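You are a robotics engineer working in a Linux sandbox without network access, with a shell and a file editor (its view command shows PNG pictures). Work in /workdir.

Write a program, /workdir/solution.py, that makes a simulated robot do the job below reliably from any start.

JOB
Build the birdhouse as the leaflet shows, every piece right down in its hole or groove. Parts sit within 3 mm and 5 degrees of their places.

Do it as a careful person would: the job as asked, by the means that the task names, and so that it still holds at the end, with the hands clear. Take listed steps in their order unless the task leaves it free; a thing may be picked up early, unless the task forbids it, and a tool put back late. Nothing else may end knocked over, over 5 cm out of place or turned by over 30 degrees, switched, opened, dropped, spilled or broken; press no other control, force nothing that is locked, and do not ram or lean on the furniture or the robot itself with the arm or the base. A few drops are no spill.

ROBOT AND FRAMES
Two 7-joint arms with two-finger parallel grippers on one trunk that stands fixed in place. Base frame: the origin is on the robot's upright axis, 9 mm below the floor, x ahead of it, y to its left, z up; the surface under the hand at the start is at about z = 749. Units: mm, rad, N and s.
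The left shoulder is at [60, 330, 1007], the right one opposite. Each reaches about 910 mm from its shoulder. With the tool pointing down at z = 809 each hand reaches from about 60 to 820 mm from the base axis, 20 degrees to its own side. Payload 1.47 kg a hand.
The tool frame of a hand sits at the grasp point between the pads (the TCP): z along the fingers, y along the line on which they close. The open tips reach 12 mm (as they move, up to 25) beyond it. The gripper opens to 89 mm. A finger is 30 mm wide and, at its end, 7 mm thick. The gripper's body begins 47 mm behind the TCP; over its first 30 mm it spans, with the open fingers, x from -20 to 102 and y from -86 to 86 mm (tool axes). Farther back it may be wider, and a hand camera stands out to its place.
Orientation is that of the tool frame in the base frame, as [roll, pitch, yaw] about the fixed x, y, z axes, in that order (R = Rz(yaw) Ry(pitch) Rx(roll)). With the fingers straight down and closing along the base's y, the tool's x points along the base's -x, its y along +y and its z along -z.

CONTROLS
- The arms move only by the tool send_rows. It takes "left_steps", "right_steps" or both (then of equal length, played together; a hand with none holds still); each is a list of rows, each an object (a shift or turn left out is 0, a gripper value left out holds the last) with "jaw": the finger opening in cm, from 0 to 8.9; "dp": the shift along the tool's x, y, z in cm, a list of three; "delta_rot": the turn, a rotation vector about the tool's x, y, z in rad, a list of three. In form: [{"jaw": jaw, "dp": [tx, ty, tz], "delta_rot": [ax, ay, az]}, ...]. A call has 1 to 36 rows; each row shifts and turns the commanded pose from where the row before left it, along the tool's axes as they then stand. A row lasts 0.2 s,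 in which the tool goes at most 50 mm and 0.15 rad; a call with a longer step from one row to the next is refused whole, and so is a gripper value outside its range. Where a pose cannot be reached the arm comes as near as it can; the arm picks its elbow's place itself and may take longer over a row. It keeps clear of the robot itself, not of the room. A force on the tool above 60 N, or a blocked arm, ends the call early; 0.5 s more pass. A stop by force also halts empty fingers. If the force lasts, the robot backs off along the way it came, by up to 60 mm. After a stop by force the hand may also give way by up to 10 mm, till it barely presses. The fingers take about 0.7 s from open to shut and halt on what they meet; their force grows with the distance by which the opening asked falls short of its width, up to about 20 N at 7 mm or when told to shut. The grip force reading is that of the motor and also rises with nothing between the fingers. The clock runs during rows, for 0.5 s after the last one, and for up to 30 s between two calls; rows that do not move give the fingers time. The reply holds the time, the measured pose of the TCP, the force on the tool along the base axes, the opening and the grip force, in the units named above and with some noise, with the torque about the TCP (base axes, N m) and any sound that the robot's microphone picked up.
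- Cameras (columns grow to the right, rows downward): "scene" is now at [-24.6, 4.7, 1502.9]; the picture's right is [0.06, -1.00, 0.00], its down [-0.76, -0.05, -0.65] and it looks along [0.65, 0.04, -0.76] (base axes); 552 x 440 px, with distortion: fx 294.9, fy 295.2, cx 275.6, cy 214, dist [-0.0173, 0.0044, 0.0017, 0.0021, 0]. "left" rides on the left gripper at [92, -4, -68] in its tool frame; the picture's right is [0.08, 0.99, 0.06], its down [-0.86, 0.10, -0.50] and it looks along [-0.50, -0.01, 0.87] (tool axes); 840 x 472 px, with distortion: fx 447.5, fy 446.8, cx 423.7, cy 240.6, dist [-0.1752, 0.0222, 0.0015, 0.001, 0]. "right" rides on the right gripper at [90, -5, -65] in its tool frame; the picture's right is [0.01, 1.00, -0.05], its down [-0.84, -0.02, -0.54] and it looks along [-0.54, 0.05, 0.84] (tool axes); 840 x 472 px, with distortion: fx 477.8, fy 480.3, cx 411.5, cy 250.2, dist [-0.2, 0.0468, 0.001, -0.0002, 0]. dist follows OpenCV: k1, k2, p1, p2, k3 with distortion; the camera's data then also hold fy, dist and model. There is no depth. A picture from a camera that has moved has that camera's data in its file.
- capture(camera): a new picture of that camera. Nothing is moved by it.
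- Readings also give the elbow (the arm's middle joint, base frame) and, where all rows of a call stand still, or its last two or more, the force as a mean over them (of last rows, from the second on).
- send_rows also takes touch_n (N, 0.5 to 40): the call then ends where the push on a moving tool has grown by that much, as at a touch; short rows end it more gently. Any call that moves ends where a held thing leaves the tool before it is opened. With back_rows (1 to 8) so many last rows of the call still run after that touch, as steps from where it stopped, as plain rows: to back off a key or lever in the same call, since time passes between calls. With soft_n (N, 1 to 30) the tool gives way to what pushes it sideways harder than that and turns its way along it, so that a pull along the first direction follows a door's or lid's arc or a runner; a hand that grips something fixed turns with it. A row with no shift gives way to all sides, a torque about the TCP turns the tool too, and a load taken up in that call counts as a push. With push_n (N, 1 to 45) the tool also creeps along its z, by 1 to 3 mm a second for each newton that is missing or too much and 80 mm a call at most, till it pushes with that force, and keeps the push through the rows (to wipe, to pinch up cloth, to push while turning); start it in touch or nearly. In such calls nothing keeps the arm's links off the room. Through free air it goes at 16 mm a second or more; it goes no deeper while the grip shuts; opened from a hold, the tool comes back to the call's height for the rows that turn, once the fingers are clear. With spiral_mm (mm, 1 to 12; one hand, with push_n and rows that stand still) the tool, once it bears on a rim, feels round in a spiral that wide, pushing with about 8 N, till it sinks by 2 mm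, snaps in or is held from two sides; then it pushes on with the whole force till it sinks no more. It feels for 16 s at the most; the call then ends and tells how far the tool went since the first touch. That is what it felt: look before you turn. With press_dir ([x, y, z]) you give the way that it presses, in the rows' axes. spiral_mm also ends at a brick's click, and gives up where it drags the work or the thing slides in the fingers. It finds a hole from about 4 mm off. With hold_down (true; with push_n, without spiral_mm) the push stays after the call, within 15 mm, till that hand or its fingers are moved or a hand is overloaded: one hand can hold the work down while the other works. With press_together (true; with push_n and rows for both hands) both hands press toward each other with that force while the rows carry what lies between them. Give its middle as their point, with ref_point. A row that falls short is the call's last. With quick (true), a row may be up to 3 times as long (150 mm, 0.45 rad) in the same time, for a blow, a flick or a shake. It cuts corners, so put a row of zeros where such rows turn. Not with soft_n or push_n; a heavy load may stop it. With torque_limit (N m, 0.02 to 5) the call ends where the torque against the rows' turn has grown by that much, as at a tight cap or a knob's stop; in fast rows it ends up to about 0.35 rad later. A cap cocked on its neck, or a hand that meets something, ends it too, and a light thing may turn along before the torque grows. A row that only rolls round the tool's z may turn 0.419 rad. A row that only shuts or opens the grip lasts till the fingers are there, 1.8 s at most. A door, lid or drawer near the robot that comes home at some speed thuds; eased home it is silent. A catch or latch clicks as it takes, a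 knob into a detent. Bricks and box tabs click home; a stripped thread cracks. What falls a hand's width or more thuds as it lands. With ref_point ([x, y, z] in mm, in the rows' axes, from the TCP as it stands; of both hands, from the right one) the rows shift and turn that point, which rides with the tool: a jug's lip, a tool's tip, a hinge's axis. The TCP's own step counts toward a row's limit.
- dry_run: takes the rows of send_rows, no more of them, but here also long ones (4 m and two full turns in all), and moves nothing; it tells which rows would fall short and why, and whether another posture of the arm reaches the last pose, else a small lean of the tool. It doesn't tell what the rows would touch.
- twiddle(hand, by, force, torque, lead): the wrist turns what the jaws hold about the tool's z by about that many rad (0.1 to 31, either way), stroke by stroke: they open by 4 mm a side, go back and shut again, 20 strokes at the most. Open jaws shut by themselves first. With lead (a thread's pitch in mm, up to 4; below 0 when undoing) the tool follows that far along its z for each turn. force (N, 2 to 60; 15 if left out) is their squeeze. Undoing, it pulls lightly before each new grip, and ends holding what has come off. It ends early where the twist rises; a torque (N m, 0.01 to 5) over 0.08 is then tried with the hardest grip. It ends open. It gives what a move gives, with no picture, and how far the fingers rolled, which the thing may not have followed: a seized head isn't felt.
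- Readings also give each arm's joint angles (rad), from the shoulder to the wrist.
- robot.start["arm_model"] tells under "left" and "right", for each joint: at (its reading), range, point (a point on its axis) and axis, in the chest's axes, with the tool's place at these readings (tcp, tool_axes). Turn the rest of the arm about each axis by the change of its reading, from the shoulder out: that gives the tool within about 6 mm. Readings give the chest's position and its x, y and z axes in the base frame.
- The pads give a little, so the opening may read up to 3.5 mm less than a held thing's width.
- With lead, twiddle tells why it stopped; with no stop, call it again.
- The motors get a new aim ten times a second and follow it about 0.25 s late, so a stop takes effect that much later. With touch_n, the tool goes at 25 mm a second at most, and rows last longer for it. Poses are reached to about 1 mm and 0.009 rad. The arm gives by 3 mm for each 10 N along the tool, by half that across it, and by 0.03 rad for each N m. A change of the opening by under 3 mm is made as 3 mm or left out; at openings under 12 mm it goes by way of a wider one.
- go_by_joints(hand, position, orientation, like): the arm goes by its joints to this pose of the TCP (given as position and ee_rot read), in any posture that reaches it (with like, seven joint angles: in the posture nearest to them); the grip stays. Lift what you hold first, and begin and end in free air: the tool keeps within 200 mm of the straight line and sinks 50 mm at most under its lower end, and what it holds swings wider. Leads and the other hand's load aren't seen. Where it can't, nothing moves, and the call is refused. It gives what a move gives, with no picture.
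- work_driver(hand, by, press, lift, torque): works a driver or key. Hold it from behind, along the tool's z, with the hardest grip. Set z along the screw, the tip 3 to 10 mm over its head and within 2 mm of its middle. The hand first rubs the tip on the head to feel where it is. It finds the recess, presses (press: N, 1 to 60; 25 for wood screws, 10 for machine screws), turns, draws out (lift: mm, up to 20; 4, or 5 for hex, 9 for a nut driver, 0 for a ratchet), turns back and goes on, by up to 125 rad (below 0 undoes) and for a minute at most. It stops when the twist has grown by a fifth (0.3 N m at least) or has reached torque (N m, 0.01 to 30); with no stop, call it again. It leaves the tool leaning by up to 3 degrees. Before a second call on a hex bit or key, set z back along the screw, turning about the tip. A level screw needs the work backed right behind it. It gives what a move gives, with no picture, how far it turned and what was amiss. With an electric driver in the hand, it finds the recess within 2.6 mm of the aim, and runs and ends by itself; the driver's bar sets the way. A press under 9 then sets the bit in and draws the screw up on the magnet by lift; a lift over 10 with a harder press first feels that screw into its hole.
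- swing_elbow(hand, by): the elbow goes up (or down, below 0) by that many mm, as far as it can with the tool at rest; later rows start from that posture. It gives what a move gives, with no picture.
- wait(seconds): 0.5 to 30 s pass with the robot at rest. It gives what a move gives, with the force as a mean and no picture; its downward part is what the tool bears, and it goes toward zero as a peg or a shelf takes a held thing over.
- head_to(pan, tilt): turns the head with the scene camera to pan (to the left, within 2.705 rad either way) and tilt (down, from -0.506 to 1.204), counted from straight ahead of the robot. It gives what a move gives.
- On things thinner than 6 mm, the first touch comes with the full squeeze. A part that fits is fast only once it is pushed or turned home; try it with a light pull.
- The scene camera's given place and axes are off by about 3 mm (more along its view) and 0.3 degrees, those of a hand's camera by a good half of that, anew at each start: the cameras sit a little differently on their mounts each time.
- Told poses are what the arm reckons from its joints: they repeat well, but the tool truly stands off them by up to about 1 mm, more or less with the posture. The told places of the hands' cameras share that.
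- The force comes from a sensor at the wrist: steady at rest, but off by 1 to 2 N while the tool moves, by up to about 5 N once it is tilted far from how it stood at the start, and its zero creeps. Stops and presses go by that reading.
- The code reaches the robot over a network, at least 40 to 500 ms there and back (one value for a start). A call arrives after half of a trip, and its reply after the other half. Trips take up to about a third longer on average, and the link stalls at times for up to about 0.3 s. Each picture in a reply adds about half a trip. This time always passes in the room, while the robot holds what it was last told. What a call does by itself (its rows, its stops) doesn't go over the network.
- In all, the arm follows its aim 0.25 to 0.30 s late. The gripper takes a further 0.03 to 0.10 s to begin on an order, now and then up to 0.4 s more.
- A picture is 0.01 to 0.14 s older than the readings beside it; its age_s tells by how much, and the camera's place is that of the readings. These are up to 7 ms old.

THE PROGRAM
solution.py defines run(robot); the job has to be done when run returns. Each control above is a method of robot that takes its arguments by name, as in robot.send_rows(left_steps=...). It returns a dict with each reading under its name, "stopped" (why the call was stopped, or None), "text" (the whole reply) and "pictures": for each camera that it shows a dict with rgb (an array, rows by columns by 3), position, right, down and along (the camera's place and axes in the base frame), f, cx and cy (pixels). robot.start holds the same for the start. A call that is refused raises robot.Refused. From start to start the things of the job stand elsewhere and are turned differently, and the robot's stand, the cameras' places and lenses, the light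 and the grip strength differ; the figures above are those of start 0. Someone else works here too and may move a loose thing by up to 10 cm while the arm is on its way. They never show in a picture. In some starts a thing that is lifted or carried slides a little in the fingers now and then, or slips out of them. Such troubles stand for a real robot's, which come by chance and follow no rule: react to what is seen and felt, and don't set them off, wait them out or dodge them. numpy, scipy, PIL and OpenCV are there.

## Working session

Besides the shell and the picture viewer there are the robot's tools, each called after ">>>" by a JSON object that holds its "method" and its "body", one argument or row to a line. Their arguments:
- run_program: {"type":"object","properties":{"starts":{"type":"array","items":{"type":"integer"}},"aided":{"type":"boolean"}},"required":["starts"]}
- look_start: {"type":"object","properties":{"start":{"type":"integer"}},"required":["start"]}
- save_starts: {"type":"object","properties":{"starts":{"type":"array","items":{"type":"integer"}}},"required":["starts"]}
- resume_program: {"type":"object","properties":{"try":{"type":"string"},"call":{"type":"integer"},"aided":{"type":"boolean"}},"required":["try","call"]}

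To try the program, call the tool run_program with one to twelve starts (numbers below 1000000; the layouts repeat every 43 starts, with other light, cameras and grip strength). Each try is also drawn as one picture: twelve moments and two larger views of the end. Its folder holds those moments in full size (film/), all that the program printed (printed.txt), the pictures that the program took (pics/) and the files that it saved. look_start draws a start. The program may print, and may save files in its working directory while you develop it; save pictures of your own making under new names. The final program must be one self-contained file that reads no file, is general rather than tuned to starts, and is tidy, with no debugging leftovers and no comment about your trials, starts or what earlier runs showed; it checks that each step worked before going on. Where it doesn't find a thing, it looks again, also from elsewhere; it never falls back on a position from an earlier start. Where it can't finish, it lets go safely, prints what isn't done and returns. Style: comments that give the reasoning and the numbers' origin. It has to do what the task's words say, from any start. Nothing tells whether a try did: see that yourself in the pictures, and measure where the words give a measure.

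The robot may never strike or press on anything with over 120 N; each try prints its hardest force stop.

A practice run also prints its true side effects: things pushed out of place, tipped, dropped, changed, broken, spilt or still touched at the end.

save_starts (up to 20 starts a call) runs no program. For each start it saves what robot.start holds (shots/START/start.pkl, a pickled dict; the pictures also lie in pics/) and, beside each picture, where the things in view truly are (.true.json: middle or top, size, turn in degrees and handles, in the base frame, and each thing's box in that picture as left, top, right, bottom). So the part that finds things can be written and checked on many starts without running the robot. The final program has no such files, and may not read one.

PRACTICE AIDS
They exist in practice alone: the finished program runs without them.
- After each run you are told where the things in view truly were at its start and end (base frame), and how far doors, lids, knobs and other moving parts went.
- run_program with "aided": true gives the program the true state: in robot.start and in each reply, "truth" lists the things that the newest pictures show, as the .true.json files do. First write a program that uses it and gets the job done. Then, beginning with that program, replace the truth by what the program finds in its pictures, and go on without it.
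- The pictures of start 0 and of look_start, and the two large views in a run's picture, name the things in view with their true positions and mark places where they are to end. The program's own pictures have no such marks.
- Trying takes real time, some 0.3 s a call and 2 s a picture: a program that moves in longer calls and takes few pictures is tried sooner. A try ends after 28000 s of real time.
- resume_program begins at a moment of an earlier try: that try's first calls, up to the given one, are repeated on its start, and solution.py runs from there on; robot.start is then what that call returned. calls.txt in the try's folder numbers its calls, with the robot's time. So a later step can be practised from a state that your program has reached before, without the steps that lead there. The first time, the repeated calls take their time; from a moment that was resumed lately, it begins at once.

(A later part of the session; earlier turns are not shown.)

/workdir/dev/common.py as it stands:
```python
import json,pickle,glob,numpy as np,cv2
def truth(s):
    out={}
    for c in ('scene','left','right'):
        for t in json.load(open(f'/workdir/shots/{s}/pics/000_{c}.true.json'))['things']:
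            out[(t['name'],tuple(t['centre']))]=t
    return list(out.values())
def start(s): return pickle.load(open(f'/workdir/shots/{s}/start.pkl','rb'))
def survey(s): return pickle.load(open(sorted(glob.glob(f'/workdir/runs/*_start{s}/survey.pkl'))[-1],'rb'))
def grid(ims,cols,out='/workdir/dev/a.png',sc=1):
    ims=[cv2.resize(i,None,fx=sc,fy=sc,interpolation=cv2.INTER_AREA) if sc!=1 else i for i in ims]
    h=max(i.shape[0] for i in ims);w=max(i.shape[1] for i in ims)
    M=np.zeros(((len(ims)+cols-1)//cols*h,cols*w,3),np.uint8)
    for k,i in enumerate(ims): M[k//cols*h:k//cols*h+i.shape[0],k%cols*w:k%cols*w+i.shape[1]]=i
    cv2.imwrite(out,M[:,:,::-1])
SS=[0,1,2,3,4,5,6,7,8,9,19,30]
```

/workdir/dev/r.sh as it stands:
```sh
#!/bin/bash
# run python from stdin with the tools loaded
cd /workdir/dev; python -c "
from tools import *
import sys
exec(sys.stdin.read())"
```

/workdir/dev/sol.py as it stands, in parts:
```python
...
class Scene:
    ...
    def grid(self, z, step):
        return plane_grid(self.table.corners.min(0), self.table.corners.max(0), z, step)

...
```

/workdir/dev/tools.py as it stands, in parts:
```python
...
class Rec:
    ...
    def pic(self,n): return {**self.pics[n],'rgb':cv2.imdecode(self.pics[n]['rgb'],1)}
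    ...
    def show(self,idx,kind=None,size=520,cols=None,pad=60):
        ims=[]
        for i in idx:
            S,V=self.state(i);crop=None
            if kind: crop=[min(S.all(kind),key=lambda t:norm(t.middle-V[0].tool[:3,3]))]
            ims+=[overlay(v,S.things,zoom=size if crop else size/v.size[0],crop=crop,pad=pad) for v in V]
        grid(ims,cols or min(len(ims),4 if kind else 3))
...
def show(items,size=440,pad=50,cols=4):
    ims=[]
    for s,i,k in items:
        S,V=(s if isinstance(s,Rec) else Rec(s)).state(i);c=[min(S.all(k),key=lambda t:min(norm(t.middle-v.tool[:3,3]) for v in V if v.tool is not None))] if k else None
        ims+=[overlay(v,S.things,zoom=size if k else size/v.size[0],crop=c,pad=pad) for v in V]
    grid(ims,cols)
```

```bash
cd /workdir/dev; sed -n 1,290p src/80_job.py
```

```text
# ----------------------------------------------------------------------------------------------
# The job
# ----------------------------------------------------------------------------------------------

POST_TOP = FLOOR_TOP + 100
# The leaflet's steps 2 to 9 (step 1 is the floor itself). For each piece: how far it goes down
# from where it first meets the house, and each place of its foot on the floor (x, y, z, turn).
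STEPS = {
    "post": (13, [(*at, FLOOR_TOP - 13, 0) for at in POST_HOLES]),
    "plain wall": (100, [(0, HOUSE_Y + POST_AT, FLOOR_TOP, 0)]),
    "window wall": (100, [(x, HOUSE_Y, FLOOR_TOP, np.pi / 2) for x in (POST_AT, -POST_AT)]),
    "door wall": (100, [(0, HOUSE_Y - POST_AT, FLOOR_TOP, 0)]),
    "perch": (HOLE_DEPTH, [(*PERCH_HOLE, FLOOR_TOP - HOLE_DEPTH, 0)]),
    "fence": (HOLE_DEPTH, [(*at, FLOOR_TOP - HOLE_DEPTH, 0) for at in FENCE_SLOTS]),
    "ceiling": (8, [(0, HOUSE_Y, POST_TOP, 0)]),
    "roof": (24, [(0, HOUSE_Y, POST_TOP + 9, 0)]),
    "chimney": (12, [(0, HOUSE_Y, POST_TOP + 9 + 88 - 12, 0)]),
}

# Places of the TCP (x, y to its own side, z, lean forward) whose views cover what the arms reach.
SURVEYS = [[(360, 330, 1150, 0.52), (630, 330, 1130, 0.6), (590, 100, 1130, 0.6),
            (390, 100, 1150, 0.55)],
           [(300, 200, 1080, 0.3), (450, 400, 1060, 0.45), (720, 280, 1080, 0.5),
            (520, 60, 1050, 0.4)]]
TOUCH = 6  # N: well above the 2 N that the sensor is off while the tool moves
PUSH = 12  # N: enough for a chamfer to bend the arm by half a millimetre, and half the pads' hold
DOWN = 3.5  # mm: a piece measured lower than this is in; on a rim it is at least 7 mm too high
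AWKWARD = 7  # from this cost on, two easy moves may be better than the direct one
CLEARLY = 0.04  # more support than fits of one and the same pose differ by
ROUNDS = 12  # so many moves and tries for each piece


def likeliest(piece, poses, views, others, freedom, expected):
    """Fit the piece from each pose: (support, pose) of the best. Where little of it is in sight,
    the support tends to that of a right pose if these are expected, else to that of a wrong one."""
    results = [(0.0, piece.T)]
    for T in poses:
        copy = piece.at(T)
        fit([copy], views, others, [freedom(copy)] + [Rounding(copy, v) for v in views], 10, 6)
        share, amount = edge_support([copy], views, others)
        results.append((np.average([share, 0.55 if expected else 0.25], weights=[amount, 20]),
                        copy.T))
    return max(results, key=lambda result: result[0])


class Builder:
    def __init__(self, robot):
        self.robot, self.rig, self.scene = robot, Rig(robot), Scene()
        self.load = None  # the piece that is in a hand
        self.taken = self.grip = None  # the grip on it, as it was taken and as last seen
        self.seats = {}  # for each piece that is built in, its place in the floor's frame
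        self.failures = Counter()  # the failed tries with each style of grip, in this step

    # Moving

    def loaded(self, hand):
        return self.load is not None and self.grip.hand == hand

    def mind_load(self):
        if self.load:
            piece, hand = self.load, self.grip.hand
            piece.T = self.rig.tool(hand) @ inv(self.grip.T)
            if self.rig.opening(hand) < 2:
                self.load = None
                raise Lost(piece, "slipped out of the fingers")

    def move(self, hand, poses, step=45, **options):
        stopped = self.rig.move(hand, poses, step, **options)
        if stopped and "as was asked" not in stopped: debug("   stopped", stopped)
        self.mind_load()
        return stopped

    def obstacles(self, hand):
        return self.scene.besides([self.load] * self.loaded(hand)) + self.rig.bodies(OTHER[hand])

    def route(self, hand, end):
        def bodies_at(T):
            load = [self.load.at(T @ inv(self.grip.T))] if self.loaded(hand) else []
            return arm_bodies(hand, T, self.rig.opening(hand)) + load

        return route(self.scene, hand, self.rig.tool(hand), end, bodies_at, self.obstacles(hand))

    def cross(self, hand, poses):
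        """Go through poses in free air."""
        stopped = self.move(hand, poses)
        off = inv(poses[-1]) @ self.rig.tool(hand)
        if norm(off[:3, 3]) > 4 or norm(rotvec(off)) > 0.04: debug("   travel off", hand, off[:3, 3], rotvec(off), poses[-1][:3, 3], self.rig.reading[hand + "_joint angles"])
        self.rig.unwind(hand)
        self.mind_load()
        if stopped or norm(off[:3, 3]) > 15 or norm(rotvec(off)) > 0.15:
            raise Trouble(f"the {hand} arm didn't get where it was sent")

    def descend(self, hand, poses):
        """Go down through the poses by feel; back up and False if something is in the way."""
        start = self.rig.tool(hand)
        if not self.rig.reaches(hand, poses):
            raise Trouble(f"the {hand} arm doesn't reach so far")
        if not self.move(hand, poses, 10, touch_n=TOUCH):
            return True
        debug("   TOUCHED at", self.rig.tool(hand)[:3, 3], "for", poses[-1][:3, 3])
        passed = [T for T in poses if T[2, 3] > self.rig.tool(hand)[2, 3]]
        self.move(hand, passed[::-1] + [start], 15)
        return False

    def travel(self, hand, end):
        """Go up, across and down to a pose; False if something was felt on the way down."""
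        lack, across, down = self.route(hand, end)
        if lack > 0.5: debug("   route lacks", lack)
        if lack > 15 and not self.loaded(OTHER[hand]):
            _, aside, rest = self.route(OTHER[hand], home(OTHER[hand]))
            self.cross(OTHER[hand], aside + rest)
            _, across, down = self.route(hand, end)
        self.cross(hand, across)
        return not down or self.descend(hand, down)

    # Looking

    def sweep(self, places):
        views = []
        for hand in SIDE:
            if not self.loaded(hand):
                for x, y, z, lean in places:
                    self.cross(hand, [pose((x, y * SIDE[hand], z), attitude(-lean * Y, 0))])
                    views.append(self.rig.look(hand))
                self.cross(hand, [home(hand)])
        return views + [self.rig.look("scene")]

    def watch_from(self, hand, point, liking, keep_free=()):
        """Bring the hand to a good vantage on the point; tells whether there was one."""
        now, things = self.rig.tool(hand), self.obstacles(hand) + list(keep_free)
        found = vantages(self.scene, hand, now, self.rig.lenses[hand], point, things, liking)
        for _, T in itertools.islice(found, 10):
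            if T is not now:
                lack, across, down = self.route(hand, T)
                if lack > 10 or not self.rig.reaches(hand, across + down):
                    debug("   vantage refused", lack)
                    continue
                self.cross(hand, across)
                self.move(hand, down)
            self.rig.jaws(hand, 89)
            return True
        return False

    def views_round(self, hand, point, count, earlier=()):
        """Views of a point, each turned as far as may be from the others; the hand ends at home."""
        views = []

        def alike(camera):
            turns = [norm(rotvec(inv(v.T) @ camera)) + norm(v.T[:3, 2] - camera[:3, 2])
                     for v in (*earlier, *views)]
            return 1.5 * (np.pi + 2 - min(turns, default=0))

        while len(views) < count and self.watch_from(hand, point, alike):
            views.append(self.rig.look(hand))
        self.travel(hand, home(hand))
        return views

    def survey(self):
        rig, scene = self.rig, self.scene
        for hand in SIDE:
            rig.go_by_joints(hand, home(hand), (2.2, 0, 1.55, 0))
        rig.reading = self.robot.head_to(pan=0, tilt=0.9)
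        views = self.sweep(SURVEYS[0])
        scene.find_table(views)
        if scene.find_missing(views):
            views += self.sweep(SURVEYS[1])
            missing = scene.find_missing(views)
            if missing:
                raise Stuck(f"the {missing} isn't to be seen")
        rig.mounts = settle_mounts(views)
        # Views with the cameras turned other ways tell their errors from the things' places.
        for hand in SIDE:
            views += self.views_round(hand, scene.one("floor").middle + 80 * SIDE[hand] * Y, 3,
                                      [v for v in views if v.camera == hand])
        for _ in range(3):
            scene.calibrate(views)
            rig.mounts = settle_mounts(views)
        snap("survey", scene, views)

    def post_observer(self, grip, target, source=None):
        """The working hand's camera can't tell well how the piece sits between the pads, so the
        other hand watches from the side, along the line on which the fingers close."""
        piece, goal, hand = target.piece, target.T, OTHER[grip.hand]
        heights = (0, target.sink + HOVER, target.sink + HOVER + 60)
        needed = [body for T in (shifted(goal, up * Z) for up in heights)
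                  for body in grip.bodies(T, OPEN_TO_TAKE) + [piece.at(T)]]
        if source:
            needed += grip.bodies(source.T, 0) + grip.bodies(shifted(source.T, 120 * Z), 0)
        screens = self.scene.besides([piece])
        marks = piece.at(shifted(goal, target.sink * Z)).world(piece.shape.surface_samples(60)[0])
        marks = marks[marks[:, 2] <= np.median(marks[:, 2])]

        def liking(camera):
            sideways = abs(camera[:3, 2] @ (goal @ grip.T)[:3, 1])
            return 2.5 * (1 - sideways) ** 2 + 4 * hidden(camera[:3, 3], marks, screens).mean()

        if not self.watch_from(hand, piece.at(goal).middle + 0.4 * target.sink * Z, liking, needed):
            debug("   no vantage")
            self.travel(hand, home(hand))

    def find_again(self, thing, goal):
        """Look for a thing round where it was last and at the goal; then on all the table."""
        scene = self.scene
        debug("   FIND AGAIN", thing.kind, thing.middle)
        spot = np.r_[thing.middle[:2], scene.z + 40]
        for hand in SIDE:
            self.travel(hand, home(hand))
        views = []
        for hand in SIDE:
            if not self.loaded(hand):
                views += self.views_round(hand, spot, 3 if self.load else 2, views)
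        if not scene.refind(thing, views + [self.rig.look("scene")], (spot, 220), goal):
            if not scene.refind(thing, views + self.sweep(SURVEYS[0] + SURVEYS[1]), None, goal):
                raise Stuck(f"the {thing.kind} isn't to be seen any more")

    def carriers(self, stand):
        """The built-in pieces that a piece touches at the stand, and where in the floor's frame."""
        rim = stand.piece.at(stand.seat).world(stand.piece.shape.edge_samples()[0])
        near = {t: rim[t.at(seat).distance(rim) < 2] for t, seat in self.seats.items()
                if self.scene.base[t] is stand.base}
        return {t: points for t, points in near.items() if len(points)}

    def aim(self, stand):
        """The stand's pose, as the pieces that carry it have shifted in their 0.5 mm of play."""
        carriers = self.carriers(stand)
        if not carriers:
            return stand.T
        drawn = apply(stand.base.T, np.vstack(list(carriers.values())))
        seen = np.vstack([apply(t.T @ inv(self.seats[t]), p) for t, p in carriers.items()])
        return level_move(drawn, seen) @ stand.T

    def seen_in_fingers(self, views, lowest):
        """The load's pose: as it was taken, unless the views clearly show that it has slid."""
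        piece, tool, others = self.load, views[0].tool, self.scene.besides([self.load])

        def best(poses, expected):
            # Flat pads leave it free only to shift in their plane and to swing about their normal.
            shift, swing = (0.8, 0.02) if expected else (2, 0.05)
            spread = (shift, 0.5, shift, 0.008, swing, 0.01)
            poses = [T for T in poses if piece.at(T).corners[:, 2].min() > lowest - 7]
            return likeliest(piece, poses, views, others, lambda t: Freedom([t], tool, spread),
                             expected)

        def slid(downs, swings):
            return [shifted(tool @ pose(R=rot(swing * Y)) @ inv(self.taken.T), -down * Z)
                    for down in downs for swing in swings]

        as_taken = tool @ inv(self.taken.T)
        kept = best([as_taken] + [piece.T] * int(apart(piece, as_taken) > 4), True)
        moved = best(slid(range(-14, 40, 4), [0]), False)
        if max(kept[0], moved[0]) < 0.5:
            swings = (0.12, -0.12, 0.25, -0.25, 0.4, -0.4)
            moved = best(slid(range(0, 32, 6), swings) + [moved[1]], False)
        debug("   in fingers", kept[0], moved[0], "SLID" * int(moved[0] > kept[0] + CLEARLY))
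        return moved[1] if moved[0] > kept[0] + CLEARLY else kept[1]

    def measure(self, stand):
        """See how the load sits in the fingers, and where the things are that it goes on."""
        scene, piece, hand = self.scene, self.load, self.grip.hand
        views = [self.rig.look(hand), self.rig.look(OTHER[hand])]
        if stand.base is not scene.table:
            group = scene.group(stand.base)
            before = carried(group, group[0].T)
            # All is reckoned against the working hand, so the other has the errors of both.
            freedoms = [Freedom(views[1:], views[1].tool, (0.8, 0.8, 0.8, 0.0015, 0.0015, 0.0015)),
                        on_table(group, 2, 0.015, 1)]
            fit(group, views, scene.things, freedoms, 12, 6)
            freedoms += [on_table([t], 0.4, 0.4 / t.shape.high[0]) for t in self.carriers(stand)]
            fit(group, views, scene.things, freedoms, 5)
            share = edge_support(group, views, scene.things)[0]
            debug("   base", share, group[0].middle - before[0].middle)
            if share < SURE:
                snap("lost", scene, views)
                adopt(group, before)
                raise Lost(stand.base, "isn't where it was")
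        piece.T = self.seen_in_fingers(views, piece.at(stand.T).corners[:, 2].min())
        self.grip = self.grip.at(inv(piece.T) @ views[0].tool)
        debug("   measure slid", apply(piece.T, self.taken.T[:3, 3]) - views[0].tool[:3, 3], np.degrees(rotvec(piece.T @ self.taken.T @ inv(views[0].tool))), "err", piece.T[:3, 3] - self.aim(stand)[:3, 3], np.degrees(rotvec(piece.T @ inv(self.aim(stand)))))
        snap("measure", scene, views)

    def sits(self, stand):
        """Whether the stand's piece is seen to sit right down at it."""
        scene, piece = self.scene, stand.piece
        group, others = scene.group(stand.base), scene.besides([piece])
        views = [self.rig.look(hand) for hand in SIDE]

        def in_its_hole(thing):
            return on_table([thing], 0.5, 0.6 / thing.shape.high[0], 2, 0.02)

        for again in (False, True):
```

```bash
cd /workdir/dev; sed -n 291,540p src/80_job.py; cat tools.py debug_tail.py
```

```text
            if again:
                views = self.views_round("left", piece.middle, 1)
                views += self.views_round("right", piece.middle, 2, views)
            fit(group, views, scene.things, [on_table(group, 2, 0.015, 0.3)] + arm_errors(views), 10)
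            goal = self.aim(stand)
            share, T = likeliest(piece, [goal], views, others, in_its_hole, True)
            rival, raised = likeliest(piece, [shifted(goal, up * Z) for up in (4, 8, 13)], views,
                                      others, in_its_hole, False)
            T = raised if rival > share + CLEARLY else T
            debug("   check", share, rival, T[:3, 3] - goal[:3, 3], np.degrees(rotvec(T @ inv(goal))))
            snap("check", scene, views)
            if max(share, rival) > LIKELY and T[2, 3] - goal[2, 3] < 2.8 and tilt_of(T) < 0.08:
                piece.T = level_move(piece.at(goal).corners, piece.at(T).corners) @ goal
                return True
        return False

    # Handling

    def take(self, grip, stand):
        rig, scene, hand, piece = self.rig, self.scene, grip.hand, stand.piece
        tips = grip.bodies(stand.T, 0)[0].corners[:, 2].min()

        def above(z):
            return within_reach(hand, shifted(stand.T @ grip.T, (z - tips) * Z))

        def look():
            if not scene.track(piece, [rig.look(hand)]) or apart(piece, planned) > 6:
                raise Lost(piece, "isn't where it was")

        def go_down(poses):
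            if not self.descend(hand, poses):
                self.failures[grip.style] += 1
                raise Lost(piece, "or something near it was in the fingers' way")

        planned = piece.T
        self.travel(hand, above(max(scene.z + CRUISE, stand.top + 30)))
        rig.jaws(hand, grip.width + stand.play)
        look()
        go_down([above(stand.top + 15)])
        look()
        tool = in_steps(rig.tool(hand), rig.tool(hand), stand.T @ grip.T)
        go_down([shifted(tool, round(stand.top + 2 - tips) * Z), tool])
        rig.jaws(hand, 0)
        debug("   grip", rig.opening(hand), grip.width, rig.reading[hand + "_contact_force"], "off", rig.tool(hand)[:3, 3] - (stand.T @ grip.T)[:3, 3])
        if not -3.6 < rig.opening(hand) - grip.width < 2.5:  # the pads give by up to 3.5 mm
            self.failures[grip.style] += 1
            self.leave(hand, grip.width + stand.play)
            raise Lost(piece, "wasn't gripped well")
        piece.T = stand.T
        self.load, self.taken = piece, grip.at(inv(piece.T) @ rig.tool(hand))
        self.grip = self.taken
        scene.base.pop(piece, None)
        self.move(hand, [shifted(rig.tool(hand), (stand.sink + 8) * Z)], 5)

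    def insert(self, stand):
        """Put the load right down at the stand."""
        rig, piece, hand, sink = self.rig, self.load, self.grip.hand, stand.sink

        def error():
            return piece.T[:3, 3] - self.aim(stand)[:3, 3]

        def line_up(height):
            for _ in range(3):
                tool = rig.tool(hand)
                better = in_steps(tool, piece.T, shifted(self.aim(stand), height * Z))
                if np.allclose(better[:2], tool[:2], atol=1e-3) and abs(error()[2] - height) < 2:
                    break
                self.move(hand, [better], 8)

        def lower(height, step, **options):
            return self.move(hand, [shifted(rig.tool(hand), (height - error()[2]) * Z)], step,
                             **options)

        def push_down():
            # Slowly where it may meet something. The arm gives, so the aim lies under the seat.
            for height, step in [(sink - 5, 1.5), (5, 4)] * int(sink > 20) + [(-2.5, 1.5), (-6, 1)]:
                bears = error()[2] < DOWN and rig.borne(hand) > free + 2
                if not bears and error()[2] > height and lower(height, step, touch_n=PUSH):
                    break
            debug("   down", error(), rig.reading[hand + "_contact_force"], bool(rig.reading["stopped"]))
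            self.measure(stand)

        for _ in range(2):  # a load that has slid hangs lower, and may touch on the first way down
            arrived = self.travel(hand, shifted(self.aim(stand) @ self.grip.T, (sink + HOVER) * Z))
            self.measure(stand)
            if arrived:
                break
        else:
            raise Lost(stand.base, "or something on it was in the way")
        for force in (10, 16, 22):
            if (norm(rotvec(inv(self.taken.T) @ self.grip.T)) > 0.1
                    and not Station(self.scene, [stand]).best(self.grip)[1]):
                break
            if error()[2] < sink + 2:
                lower(sink + 4, 6)
            if norm(error()[:2]) > 3:
                line_up(max(error()[2], sink + 10))
            line_up(sink + 4)
            self.measure(stand)
            if error()[2] > sink + 1:
                line_up(sink + 4)
            debug("   error", error(), np.degrees(rotvec(piece.T @ inv(self.aim(stand)))))
            free = rig.borne(hand)
            push_down()
            if error()[2] > DOWN and sink:
                rig.feel(hand, force)
                self.mind_load()
                debug("   FELT", error(), rig.reading["stopped"])
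                push_down()
            if error()[2] < DOWN:
                return
            debug("   MISSED")
        lower(sink + 10, 6)
        raise Trouble(f"the {piece.kind} doesn't go in")

    def leave(self, hand, opening):
        """Let go, and draw the fingers straight up."""
        self.load = None
        self.rig.jaws(hand, max(13, opening))  # under 12 mm, the jaws would go by way of more
        self.move(hand, [within_reach(hand, shifted(self.rig.tool(hand), up * Z))
                         for up in (20, 40, 60, 90)], 20)

    # Building

    def destination(self, scene, piece, place):
        floor = scene.one("floor")
        return leaving(scene, piece, floor, floor.seat(*place), STEPS[piece.kind][0] * scene.scale)

    def choose(self, pieces, target):
        """The next move. A piece that is still held goes to the target, or else is set aside."""
        if self.load:
            options = [] if self.failures[self.grip.style] else [target.best(self.grip)]
            if not options or not options[0][1]:
                options = [station.best(self.grip) for station in parkings(self.scene, self.load)]
            cost, stand = min(options, key=lambda option: option[0], default=(np.inf, None))
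            return Plan(cost, self.grip, None, stand)
        source = taking(self.scene, pieces)
        plan = direct(source, target, self.failures)
        if plan.cost > AWKWARD:
            other = detour(source, target, self.failures)
            return other if other.cost < plan.cost else plan
        return plan

    def carry_out(self, plan):
        _, grip, source, target = plan
        debug(" plan", plan.cost, grip.style, "to", target.base.kind, target.T[:3, 3], "play", source and source.play, "t", self.rig.reading["time"])
        try:
            self.post_observer(grip, target, source)
            if source:
                self.take(grip, source)
            self.insert(target)
        except Trouble as trouble:
            self.failures[grip.style] += not isinstance(trouble, Lost)
            raise
        if target.base.kind.endswith("rack"):
            self.scene.base[self.load] = target.base
        self.leave(grip.hand, self.rig.opening(grip.hand) + target.play)

    def clear_ahead(self, kind):
        """Move a loose piece now if, when its turn comes, the house would bar the way to it."""
        scene, piece = self.scene, self.scene.one(kind)
        before = list(STEPS)[:list(STEPS).index(kind)]
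        house = [Thing(name, scene.one("floor").seat(*place), scene.scale)
                 for name in before for place in STEPS[name][1]]
        later = scene.with_things([t for t in scene.things if t.kind not in before] + house)
        source = taking(later, [piece])
        cost = next(cheapest(grips(kind, piece.scale), lambda g: source.best(g)[0]), NO_PLAN)[0]
        if cost > 3.5:
            target = self.destination(later, piece, STEPS[kind][1][0])
            plan = detour(taking(scene, [piece]), target, self.failures)
            debug("clear ahead", kind, cost, plan.cost)
            if plan.cost < direct(source, target, self.failures).cost + 1:
                self.carry_out(plan)

    def put_in(self, kind, place):
        """One round at building a piece in: a move, or the sight of it in its place (True)."""
        scene, goal = self.scene, self.scene.one("floor").seat(*place)
        loose = sorted((t for t in scene.all(kind) if t not in self.seats),
                       key=lambda t: (t in scene.base, apart(t, goal)))
        piece = loose[0]
        target = self.destination(scene, piece, place)
        if not self.load and apart(piece, goal) < 10:
            stand = min(target.stands, key=lambda stand: norm(rotvec(inv(stand.T) @ piece.T)))
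            if self.sits(stand):
                self.seats[piece], scene.base[piece] = stand.seat, stand.base
                return True
            self.find_again(piece, goal)
        plan = self.choose(loose if piece in scene.base else [piece], target)
        if not plan.target:
            raise Stuck(f"no hand can bring the {kind} to its place")
        self.carry_out(plan)
        return False

    def persist(self, action, goal):
        """Repeat the action till it tells that it is done, and look for what gets lost."""
        lost = None
        self.failures.clear()
        for _ in range(ROUNDS):
            try:
                if lost:
                    self.find_again(lost, self.scene.one("floor").seat(*goal))
                    lost = None
                if action():
                    return
            except Trouble as trouble:
                debug("   TROUBLE", trouble)
                print(f"{trouble}; trying again")
                lost = trouble.thing if isinstance(trouble, Lost) else lost
        raise Stuck("too many tries have failed")

    def build(self):
        self.survey()
        for kind in ("perch", "chimney"):
            self.persist(lambda: self.clear_ahead(kind) or True, STEPS[kind][1][0])
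        for kind, (_, places) in STEPS.items():
            for place in places:
                debug(kind, place[:2])
                self.persist(lambda: self.put_in(kind, place), place)
        debug("DONE")

    def withdraw(self):
        """Put down what is held, and take the hands clear."""
        if self.load:
            hand = self.grip.hand
            tool = self.rig.tool(hand)
            self.rig.move(hand, [shifted(tool, (self.scene.z - tool[2, 3]) * Z)], 5, touch_n=TOUCH)
            self.leave(hand, self.rig.opening(hand) + OPEN_TO_LEAVE)
        for hand in SIDE:
            self.travel(hand, home(hand))

    def undone(self):
        return [kind for kind, (_, places) in STEPS.items()
                if sum(t.kind == kind for t in self.seats) < len(places)]


def run(robot):
    builder = Builder(robot)
    try:
        builder.build()
        print("The birdhouse is built.")
    except (Stuck, Trouble, robot.Refused) as reason:
        debug("GAVE UP", reason)
        print(f"Stopped, as {reason}. Not built in: {', '.join(builder.undone())}.")
    with contextlib.suppress(Trouble, robot.Refused):
        builder.withdraw()
import os
os.environ['OMP_NUM_THREADS']='1';os.environ['OPENBLAS_NUM_THREADS']='1'
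from common import *
from sol import *
import sol,time
np.set_printoptions(suppress=True,precision=2,linewidth=200)
KIND={'pink door wall':'door wall','red chimney':'chimney','yellow perch':'perch','birdhouse floor':'floor','post block':'post rack','picket fence':'fence','green plain wall':'plain wall','cream window wall':'window wall','blue roof':'roof','wall block':'wall rack','pine ceiling board':'ceiling','grooved corner post':'post'}
def tool_of(r,h): return pose(r[h+'_position'],Rotation.from_euler('xyz',r[h+'_ee_rot']).as_matrix())
def load_views(s):
    V=[];D=survey(s)
    for d in D:
        r=d['read'];hands=[Thing('hand',tool_of(r,h),shape=hand_shape(round(r[h+'_opening']))) for h in('left','right')]
        v=View(d['pic'],d['cam'],np.eye(4),tool_of(r,d['cam']) if d['cam']!='scene' else None,hands);v.tag=d['tag'];V.append(v)
    return V
def true_things(s):
    T={(t['name'],tuple(t['centre'])):t for t in truth(s%43)}
    try: T.update({(t['name'],tuple(t['centre'])):t for d in survey(s) for t in d['truth']})
    except IndexError: pass
    out=[]
    T=[t for t in T.values() if t["name"] in KIND]
    num=sum(np.dot(t['size'][:2],(SHAPES[KIND[t['name']]].high-SHAPES[KIND[t['name']]].low)[:2]) for t in T if 'block' not in t['name']);den=sum(((SHAPES[KIND[t['name']]].high-SHAPES[KIND[t['name']]].low)[:2]**2).sum() for t in T if 'block' not in t['name'])
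    sc=num/den
    for t in T:
        th=Thing(KIND[t['name']],level(*t['centre'][:2],t['foot_top_z'][0],np.radians(t['yaw'])),sc);th.lying=t['tilt']>20;th.centre=np.array(t['centre'])
        if not any(o.kind==th.kind and norm(o.middle-th.middle)<5 for o in out): out.append(th)
    ks=[t.kind for t in out];z=min(t.T[2,3] for t in out)
    if 'post rack' not in ks:
        a=np.mean([t.middle for t in out if t.kind=='post'],0);b=np.mean([t.middle for t in out if t.kind=='fence'],0);c=b+(a-b)*40/85
        out.append(Thing('post rack',level(c[0],c[1],z,azimuth(a-b)-np.pi/2),sc))
    if 'wall rack' not in ks:
        W=[t for t in out if t.kind in WALLS];c=np.mean([t.middle for t in W],0)
        out.append(Thing('wall rack',level(c[0],c[1],z,azimuth(W[0].T[:3,0])),sc))
    return out
def overlay(v,things,others=(),zoom=1,crop=None,pad=25):
    im=np.clip(v.rgb,0,255).astype(np.uint8)
    E=measure_edges(things,[v],list(things)+list(others),3,3)
    x0=y0=0
    if crop is not None:
        P=np.vstack([v.project(t.corners)[0] for t in crop]);x0,y0=np.clip(P.min(0)-pad,0,v.size-20).astype(int);x1,y1=np.clip(P.max(0)+pad,20,v.size).astype(int);im=im[y0:y1,x0:x1]
        if zoom>10: zoom=min(zoom/im.shape[0],zoom/im.shape[1])
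    im=cv2.resize(im,None,fx=zoom,fy=zoom,interpolation=cv2.INTER_CUBIC if zoom>1 else cv2.INTER_AREA)
    for e in E:
        for p,s in zip(e.pixels,e.support()):
            q=((p-(x0,y0)+.5)*zoom-.5).round().astype(int)
            if 0<=q[0]<im.shape[1]-1 and 0<=q[1]<im.shape[0]-1: im[q[1]:q[1]+2,q[0]:q[0]+2]=(0,255,255) if s>.4 else (255,0,255)
    return im
def true_scene(s):
    S=Scene();TT=true_things(s);S.scale=TT[0].scale;S.z=min(t.T[2,3] for t in TT);S.table=Thing('table',level(700,0,0),1,Shape([box(800,1600,0,S.z)]))
    for kind in('floor','post rack','wall rack','roof','ceiling','perch','chimney'):
        c=[t for t in TT if t.kind==kind]
        if not c: continue
        g=carried(S.kit(kind),c[0].T)
        if getattr(c[0],"lying",0):
            r=S.rests(g[0])[1];g[0].T=level(*c[0].centre[:2],0,azimuth(c[0].T[:3,0]))@r
        S.things+=g
        for t in g[1:]:
            S.base[t]=g[0]
            if kind=='wall rack':
                q=min(TT,key=lambda q:norm(q.middle-t.middle));t.kind=q.kind if q.kind in WALLS and norm(q.middle-t.middle)<8 else None
        if kind=='wall rack':
            left=list(WALLS)
            for t in g[1:]:
                if t.kind: left.remove(t.kind)
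            for t in g[1:]: t.kind=t.kind or left.pop();t.shape=SHAPES[t.kind]
    for k in('perch','chimney'):
        if S.one(k).T[2,3]>S.z+6 and tilt_of(S.one(k).T)<.2: S.base[S.one(k)]=S.one('post rack')
    for t in truth(s):
        if 'leaflet' in t['name']: S.things.append(Thing('leaflet',level(*t['centre'][:2],S.z,np.radians(t['yaw'])),t['size'][0]/420));break
    return S
class Rec:
    def __init__(self,s,run=None):
        self.dir=sorted(glob.glob(f'/workdir/runs/{run or "*"}_start{s}/rec.pkl'))[-1][:-8];self.__dict__.update(pickle.load(open(self.dir+'/rec.pkl','rb')));self.log=open(self.dir+'/log.txt').read().split('\n')
    def pic(self,n): return {**self.pics[n],'rgb':cv2.imdecode(self.pics[n]['rgb'],1)}
    def state(self,i,first=False):
        d=self.snaps[i]
        def un(x): return Thing(*x[:3],None if x[3] is None else FOREARM if x[3][0]=='forearm' else (hand_shape if x[3][0]=='hand' else bulk_shape)(x[3][1]))
        S=Scene();S.z,S.scale,S.tints=d['z'],d['scale'],d['tints'];S.table=Thing('table',d['table'][0],1,Shape([box(*2*d['table'][1][:2],0,S.z)]))
        S.things=[un(x) for x in d['things']];S.base={S.things[a]:S.things[b] for a,b in d['base'].items()};V=[]
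        for n,c,T,tool,h,T0 in d['views']:
            v=View(self.pic(n),c,np.eye(4),tool,[un(x) for x in h]);v.T=T0 if first else T;V.append(v)
        return S,V
    def show(self,idx,kind=None,size=520,cols=None,pad=60):
        ims=[]
        for i in idx:
            S,V=self.state(i);crop=None
            if kind: crop=[min(S.all(kind),key=lambda t:norm(t.middle-V[0].tool[:3,3]))]
            ims+=[overlay(v,S.things,zoom=size if crop else size/v.size[0],crop=crop,pad=pad) for v in V]
        grid(ims,cols or min(len(ims),4 if kind else 3))
class Fake:
    "kinematic stand-in that shows the nearest survey picture; for catching coding errors only"
    class Refused(Exception): pass
    def __init__(self,s):
        self.start=start(s);self.T={h:tool_of(self.start,h) for h in SIDE};self.o={h:89 for h in SIDE};self.D=survey(s);self.t=0
    def read(self):
        r={'stopped':None,'text':'','time':self.t}
        for h in SIDE: r.update({h+'_position':self.T[h][:3,3],h+'_ee_rot':Rotation.from_matrix(self.T[h][:3,:3]).as_euler('xyz'),h+'_opening':self.o[h],h+'_contact_force':[0,0,0],h+'_joint angles':[0,0,.4,0,0,0,0]})
        return r
    def send_rows(self,**k):
        for h in SIDE:
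            for r in k.get(h+'_steps',[]):
                assert norm(np.array(r.get('dp',[0])))<=5 and norm(np.array(r.get('delta_rot',[0])))<=.15
                self.T[h]=self.T[h]@pose(np.array(r.get('dp',[0,0,0]))*10,rot(r.get('delta_rot',[0,0,0])));self.t+=.2
                if 'jaw' in r: self.o[h]=r['jaw']*10 or self.o[h]-OPEN_TO_TAKE
        self.t+=.8;return self.read()
    def dry_run(self,**k): return {'text':''}
    def head_to(self,**k): return self.read()
    def go_by_joints(self,hand,position,orientation,like): self.T[hand]=pose(position,Rotation.from_euler('xyz',orientation).as_matrix());return self.read()
    def capture(self,camera): return {'pictures':{camera:min((d['pic'] for d in self.D if d['cam']==camera),key=lambda p:camera!='scene' and norm(p['position']-apply(self.T[camera],(90,0,-68))))}}
def show(items,size=440,pad=50,cols=4):
    ims=[]
    for s,i,k in items:
        S,V=(s if isinstance(s,Rec) else Rec(s)).state(i);c=[min(S.all(k),key=lambda t:min(norm(t.middle-v.tool[:3,3]) for v in V if v.tool is not None))] if k else None
        ims+=[overlay(v,S.things,zoom=size if k else size/v.size[0],crop=c,pad=pad) for v in V]
    grid(ims,cols)


import pickle, traceback, time
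FOREARM.made = ("forearm", 0)
def _tag(fn, name):
    def f(o):
        s = fn(o); s.made = (name, o); return s
    return f
hand_shape = _tag(hand_shape, "hand"); bulk_shape = _tag(bulk_shape, "bulk")
PICS, CALLS = [], []
_init = View.__init__
def _view(self, picture, *a, **k):
    _init(self, picture, *a, **k); self.number = picture.get("number"); self.first = self.T.copy()
View.__init__ = _view
_LAST = {}
def _truth(things):
    for t in things:
        if any(w in t["name"] for w in ("floor", "block", "leaflet")):
            c = np.array(t["centre"]); o = _LAST.setdefault(t["name"], c)
            if norm(c - o) > 4: debug("   TRUTH MOVED", t["name"], c - o); _LAST[t["name"]] = c
class Recorder:
    def __init__(self, robot): self.r = robot; self.start = robot.start; self.Refused = robot.Refused
    def __getattr__(self, name):
        def call(**k):
            try: out = getattr(self.r, name)(**k)
            except self.r.Refused as e:
                debug("REFUSED", name, str(e)[:300]); CALLS.append((name, k, str(e), len(LOG))); raise
            if name == "capture" and out.get("truth"): _truth(out["truth"])
            if "sound" in out.get("text", "") or "thud" in out.get("text", ""): debug("   HEARD", [l for l in out["text"].split("\n") if "sound" in l or "thud" in l])
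            for p in (out.get("pictures") or {}).values():
                p["number"] = len(PICS); PICS.append({**p, "rgb": cv2.imencode(".png", p["rgb"])[1]})
            CALLS.append((name, k, {**out, "pictures": {c: p["number"] for c, p in (out.get("pictures") or {}).items()}}, len(LOG)))
            return out
        return call
_run = run
def run(robot):
    t = time.process_time()
    try: _run(Recorder(robot))
    except Exception:
        debug(traceback.format_exc()); print(LOG[-1][-200:])
    open("log.txt", "w").write("\n".join(LOG) + "\n")
    pickle.dump(dict(pics=PICS, calls=CALLS, snaps=SNAPS, start={k: v for k, v in robot.start.items() if k != "pictures"}), open("rec.pkl", "wb"))
    print("cpu %.0f pics %d calls %d" % (time.process_time() - t, len(PICS), len(CALLS)))
```

```bash
cd /workdir/runs; cut -c1-190 014_start4/log.txt | sed -n '/^door wall/,$p'; echo ------; cut -c1-190 014_start37/log.txt | sed -n '/^window wall/,$p'; for s in 17 32 30; do echo ---- $s; cat 014_start$s/log.txt; done
```

```text
door wall (0, -29)
 plan 0.076 ('right', np.float64(5.872785035023613), 0) to floor [ 624.35 -176.56  754.67] play 14 t 609.1
   track door wall 0.82 [-0.32 -0.06  0.01] #50
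   track door wall 0.812 [ 0.03  0.23 -0.09] #51
   grip 5.6 5.873 [-0.2, -0.5, 0.0] off [ 0.13 -0.11 -0.  ]
   base 0.76 [ 0.15 -0.11 -0.1 ]
   in fingers 0.774 0.749 
   measure slid [-0.1   0.2   0.36] [-0.02  0.13 -0.1 ] err [ -0.33  -0.34 114.03] [-0.24  0.16  0.36] #52
   base 0.757 [-0.29 -0.05 -0.1 ]
   in fingers 0.755 0.736 
   measure slid [-0.22  0.24  0.12] [-0.05 -0.08 -0.19] err [  1.22  -0.3  102.19] [-0.25 -0.63 -0.22] #53
   error [  0.14  -0.26 102.19] [-0.15  0.05 -0.22]
   down [ 0.17 -0.51  0.19] [-1.2, -1.3, 5.1] False
   base 0.756 [-0.03 -0.14  0.1 ]
   in fingers 0.705 0.682 
   measure slid [-0.03  0.11  0.18] [-0.13 -0.26 -0.01] err [ 0.57 -0.5   0.14] [-0.26 -0.36 -0.14] #54
   check 0.241 0.23 [-0.13 -0.41 -7.09] [-1.07 -0.44  0.26] #55
   check 0.092 0.073 [ 0.06  0.25 -0.83] [-1.9   0.19 -0.06] #56
   FIND AGAIN door wall [ 624.5  -177.59  802.96]
   unwound [-0.57  0.81  0.63  1.23  0.3   1.48 -1.98] [-0.34  0.74  0.26  1.22  0.55  1.55 -2.11] #57
   track roof 0.575 [-0.22  0.26  0.65] #58
   track post rack 0.601 [-0.06 -0.01 -0.02] #59
   track floor 0.71 [-0.14  0.1   0.11] #60
   track wall rack 0.709 [ 0.67 -0.11 -0.59] #61
   track ceiling 0.649 [-0.84  1.12  0.5 ] #62
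   track leaflet 0.666 [ 1.05  0.86 -0.82] #63
   track perch 0.715 [-0.09 -0.81  0.04] #64
   track chimney 0.557 [ 0.74  0.52 -0.01] #65
   refound door wall 0.0 [ 624.5  -177.59  802.96] 0.008 free 0.17 [ 587.99 -117.09  760.79] 1.796 #66
   unwound [ 0.56 -0.78 -0.61  2.46 -0.52  0.94  0.22] [ 0.12 -0.65 -0.28  2.48 -0.14  0.84 -0.07] #67
   track roof 0.6 [-0.11 -0.39 -0.19] #68
   track post rack 0.661 [ 0.04 -0.03 -0.19] #69
   track floor 0.68 [ 0.1  -0.05 -0.01] #70
   track wall rack 0.727 [-0.   -0.16  0.16] #71
   track ceiling 0.697 [ 0.06 -0.12  0.08] #72
   track leaflet 0.707 [-1.23  0.19  1.15] #73
   track perch 0.653 [0.65 0.47 0.33] #74
   track chimney 0.58 [ 0.12 -0.2   0.08] #75
   refound door wall 0.335 [ 694.08 -121.97  780.19] 3.04 free 0.138 [ 621.33 -117.17  749.72] 1.064 #76
GAVE UP the door wall isn't to be seen any more
------
window wall (55, 26)
 plan 5.655 ('left', np.float64(6.033268339416301), 0.8) to floor [619.12 148.59 766.45] play 14 t 404.2
   track window wall 0.815 [0.93 1.21 0.27] #31
   track window wall 0.786 [-0.41  0.2  -0.39] #32
   grip 6.0 6.033 [0.8, -0.1, 0.3] off [-0.78 -0.06 -0.58]
   base 0.806 [0.6  0.79 0.44]
   in fingers 0.787 0.756 
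   measure slid [-1.06 -0.56  1.54] [-0.39 -0.44 -0.09] err [ -1.21  -2.47 117.58] [-0.43 -0.5  -0.33] #33
   base 0.803 [ 0.32  0.1  -0.06]
   in fingers 0.804 0.791 
   measure slid [-0.68 -0.5   1.58] [-0.27 -0.47 -0.11] err [  0.43   0.17 103.97] [ 0.15 -0.15  0.26] #34
   error [  0.     0.27 104.27] [ 0.15  0.12 -0.22]
   down [ 1.29 -0.6   1.17] [-0.2, 0.5, 4.5] False
   base 0.788 [-0.52  0.1  -0.16]
   in fingers 0.742 0.748 
   measure slid [-1.05 -0.33  0.35] [ 0.04  0.05 -0.08] err [ 0.41 -0.02  0.1 ] [0.16 0.34 0.09] #35
   check 0.872 0.853 [0.44 0.18 0.48] [0.31 0.14 0.15] #36
window wall (-55, 26)
 plan 0.682 ('right', np.float64(6.033268339416301), 0) to floor [517.76 105.08 766.55] play 14 t 465.8
   track window wall 0.846 [-1.17 -1.27  0.12] #37
   track window wall 0.787 [0.03 0.09 0.11] #38
   grip 6.0 6.033 [0.0, -0.4, 0.0] off [ 0.19  0.25 -0.17]
   HEARD ['heard: thud']
   stopped stopped in row 22 (right hand): the held thing left the tool; the commanded pose is now the measured one
   TROUBLE the window wall slipped out of the fingers
   FIND AGAIN window wall [585.    -9.05 958.42] #39
   track roof 0.575 [ 0.16 -1.    0.38] #40
   track post rack 0.669 [-0.34 -0.46 -0.13] #41
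   track floor 0.592 [ 0.5  -0.71  0.15] #42
   track wall rack 0.723 [ 0.65  0.04 -0.19] #43
   track ceiling 0.749 [-0.17  0.12  0.75] #44
   track leaflet 0.591 [-3.27 -0.28 -0.15] #45
   track perch 0.679 [0.21 0.23 0.38] #46
   track chimney 0.62 [ 0.24 -0.04  0.31] #47
   refound window wall 0.269 [584.77 -42.92 747.15] 1.479 free 0.745 [583.18 -48.9  760.94] 1.322 #48
GAVE UP no hand can bring the window wall to its place
---- 17
found roof 0.612
found post rack 0.652
found floor 0.781
found wall rack 0.699
found ceiling 0.738
found leaflet 0.8
found perch 0.112
found perch 0.047
GAVE UP the perch isn't to be seen
---- 32
found roof 0.646
found post rack 0.682
found floor 0.83
found wall rack 0.71
found ceiling 0.767
found leaflet 0.803
found perch 0.162
found perch 0.091
GAVE UP the perch isn't to be seen
---- 30
found roof 0.598
found post rack 0.591
found floor 0.734
found wall rack 0.637
found ceiling 0.646
found leaflet 0.828
found perch 0.577
found chimney 0.328
found chimney 0.295
GAVE UP the chimney isn't to be seen
```

```bash
cd /workdir/dev; ./r.sh <<'E'
r=Rec(4)
n=[i for i,l in enumerate(r.log) if '#54' in l][0]
for i,(name,k,o,l) in enumerate(r.calls):
    if n-4<=l<=n+1 and name!='capture':
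        print(i,name,str(k)[:200]);print('    ',o['right_position'],o['right_opening'],o['right_gripper_force'],o['right_contact_force'],o['stopped'])
        if 'jaw' in str(k): print(o['text'])
show([(r,54,'door wall'),(r,55,'door wall')],pad=150)
E
```

```text
322 send_rows {'right_steps': [{'dp': [0.0, 0.0, 0.0], 'delta_rot': [-0.0024354563555082785, -0.01728178679249354, -0.00016067789492835762]}, {}]}
     [624.9, -177.0, 939.3] 5.6 27.4 [-0.1, -0.6, -0.4] None
323 send_rows {'right_steps': [{'dp': [0.0, 0.0, 0.0], 'delta_rot': [0.0012175875316850066, 0.008640986304351854, 7.205024195676615e-05]}, {}]}
     [624.7, -177.2, 939.5] 5.6 27.0 [-0.1, -0.7, -0.3] None
324 send_rows {'right_steps': [{'dp': [0.0009307971605169638, -0.001142541215631354, 0.13296394230337197], 'delta_rot': [0.0, 0.0, 0.0]}, {'dp': [0.0009307971605169638, -0.001142541215631354, 0.13296394230337197], 
     [625.1, -176.9, 930.3] 5.6 27.0 [-0.1, -0.7, -0.1] None
325 send_rows {'right_steps': [{'dp': [0.0027996057341495503, -0.004236316399534572, 0.3999147067465241], 'delta_rot': [0.0, 0.0, 0.0]}, {'dp': [0.0027996057341495503, -0.004236316399534572, 0.3999147067465241], 'd
     [624.2, -177.2, 842.3] 5.6 27.1 [-0.2, -0.6, -0.2] None
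326 send_rows {'right_steps': [{'dp': [0.0010482831875947341, -0.0012867537614883416, 0.1497467667340493], 'delta_rot': [0.0, 0.0, 0.0]}, {'dp': [0.0010482831875947341, -0.0012867537614883416, 0.1497467667340493], 
     [624.4, -177.4, 837.5] 5.6 27.4 [-1.2, -1.3, 5.1] None
329 send_rows {'right_steps': [{'jaw': 1.3}, {}]}
     [624.7, -177.4, 836.6] 12.5 0.1 [-0.1, -0.9, 3.1] None
time: 664.9
left_position: [493.9, 128.0, 1039.2]
left_ee_rot: [-3.023, 0.609, 1.931]
left_contact_force: [0.3, 0.1, 0.5]
left_mean force: [0.3, 0.1, 0.54]
left_wrist_torque: [0.0, 0.06, -0.03]
left_opening: 88.8
left_gripper_force: 0.0
left_joint angles: [0.365, -0.183, -0.148, 2.166, 0.656, 1.016, 1.794]
left_elbow: [60.9, 338.0, 1305.1]
right_position: [624.7, -177.4, 836.6]
right_ee_rot: [3.131, 0.003, -0.141]
right_contact_force: [-0.1, -0.9, 3.1]
right_mean force: [-0.5, -0.76, 3.54]
right_wrist_torque: [0.07, -0.09, -0.01]
right_opening: 12.5
right_gripper_force: 0.1
right_joint angles: [0.058, 0.543, 0.248, 1.702, -0.169, 0.927, 0.515]
right_elbow: [254.1, -305.9, 1231.9]
right joints allow a turn about the tool's z of: [3.142, -4.014]
chest position: [-0.2, -0.0, 1007.1]
chest axes: [[1.0, 0.0, 0.0001], [0.0, 1.0, 0.0], [-0.0001, 0.0, 1.0]]
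head pan, tilt: [0.002, 0.902]
330 send_rows {'right_steps': [{'dp': [-0.0029999955000050704, 0.010592407834658956, -0.9999393986253722], 'delta_rot': [0.0, 0.0, 0.0]}, {'dp': [-0.0029999955000050704, 0.010592407834658956, -0.9999393986253722], 
     [625.0, -178.0, 924.9] 12.5 0.0 [0.1, -0.7, -0.4] None
```

View /workdir/dev/a.png

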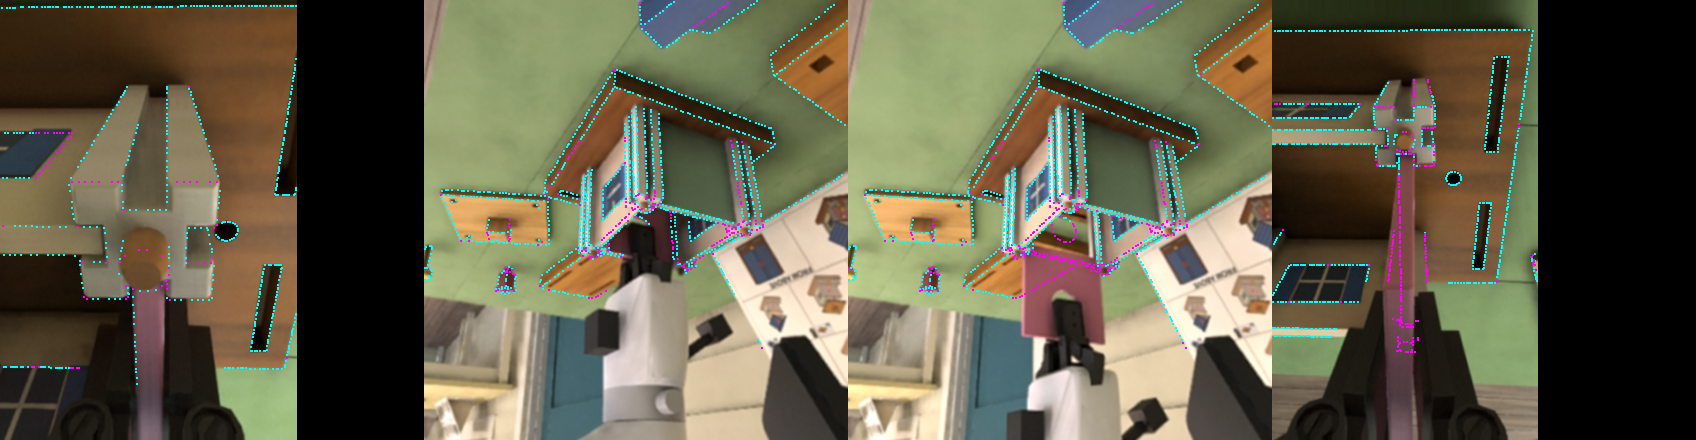

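```bash
cd /workdir/dev; ./r.sh <<'E'
for s in (4,6,8,19,33,34):
    r=Rec(s);prev=None;out=[]
    for i,(name,k,o,l) in enumerate(r.calls):
        if name=='send_rows' and not isinstance(o,str):
            h=[x for x in k if x.endswith('steps')][0][:-6]
            if 'jaw' in str(k) and prev is not None and prev[h+'_gripper_force']>8:
                out.append('%.0f>%.0f %.1f>%.1f'%(prev[h+'_opening'],o[h+'_opening'],prev[h+'_contact_force'][2],o[h+'_contact_force'][2]))
            prev=o
    print(s,round(r.snaps[0]['scale'],3),' | '.join(out))
r=Rec(4)
ims=[]
for i,(name,k,o,l) in enumerate(r.calls):
    if i>330 and name=='capture' and k['camera']=='right':
        print(i,o['right_opening'],o['right_position'],[ (t['centre'],t['tilt']) for t in o.get('truth',[]) if 'door' in t['name']])
        if len(ims)<3: ims.append(r.pic(o['pictures']['right'])['rgb'][200:,250:600])
grid([cv2.resize(i,None,fx=1.7,fy=1.7) for i in ims],3)
E
```

```text
4 0.979 24>31 3.7>0.8 | 0>89 0.1>0.2 | 24>30 2.9>0.3 | 24>31 2.7>0.3 | 6>13 4.9>0.0 | 6>13 3.3>-0.2 | 6>13 6.2>0.1 | 6>12 5.1>3.1
6 1.069 26>33 3.6>-0.3 | 26>33 4.2>-0.6 | 26>33 2.2>-0.8 | 26>33 3.7>-0.5 | 6>13 3.4>-0.5 | 6>13 5.2>0.2 | 6>13 5.3>0.0 | 6>13 3.7>-0.1 | 29>36 3.5>-1.0 | 8>15 6.3>-1.0 | 64>71 6.2>-0.2 | 64>71 4.0>-0.7 | 32>38 2.5>-0.1 | 24>30 7.2>0.1 | 28>34 2.9>0.2
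8 1.017 26>33 5.5>0.2 | 24>32 4.7>0.4 | 24>32 4.6>0.3 | 24>32 5.4>0.3 | 24>32 4.5>0.5 | 6>13 4.8>0.4 | 6>13 6.3>0.1 | 6>13 3.7>0.3 | 6>13 4.4>0.0 | 28>36 3.3>0.1 | 61>68 5.9>0.7 | 8>15 7.6>1.1 | 30>37 3.3>0.9 | 22>29 5.1>1.0 | 26>33 4.0>0.9
19 1.042 25>32 4.7>-0.1 | 25>32 5.1>0.1 | 25>32 3.7>-0.3 | 25>32 4.2>-0.2 | 6>13 5.1>0.1 | 6>13 4.1>0.4 | 6>13 7.0>-0.2 | 6>13 5.2>0.2 | 29>35 6.0>0.6 | 8>16 7.3>0.8 | 62>69 4.3>-0.2 | 31>38 3.2>0.7 | 23>30 3.4>0.5 | 0>89 -0.3>-0.2 | 27>34 1.8>-0.8 | 27>34 4.1>-0.6
33 1.061 28>34 6.2>0.0 | 26>33 6.0>0.1 | 26>33 3.4>-0.2 | 26>33 4.5>-0.4 | 26>33 4.4>-0.3 | 6>13 4.4>0.1 | 6>13 5.7>0.3 | 6>13 5.4>0.2 | 6>13 4.9>-0.1 | 29>36 6.1>0.2 | 63>70 3.4>-0.9 | 63>70 4.7>-1.2 | 32>39 2.4>-0.9 | 23>30 4.7>-0.2 | 28>34 4.3>-1.0
34 0.941 23>30 5.3>0.2 | 22>29 3.8>0.3 | 22>29 6.1>0.3 | 22>29 4.5>0.2 | 6>13 5.8>0.0 | 6>13 5.3>0.1 | 6>13 5.2>0.0 | 6>13 5.4>0.2 | 26>32 5.4>0.3 | 56>63 5.3>0.7 | 56>63 5.7>0.8 | 28>36 3.6>0.6 | 21>28 3.1>0.4 | 24>31 3.8>0.6Traceback (most recent call last):
  File "<string>", line 4, in <module>
    exec(sys.stdin.read())
    ~~~~^^^^^^^^^^^^^^^^^^
  File "<string>", line 14, in <module>
KeyError: 'right_opening'
```

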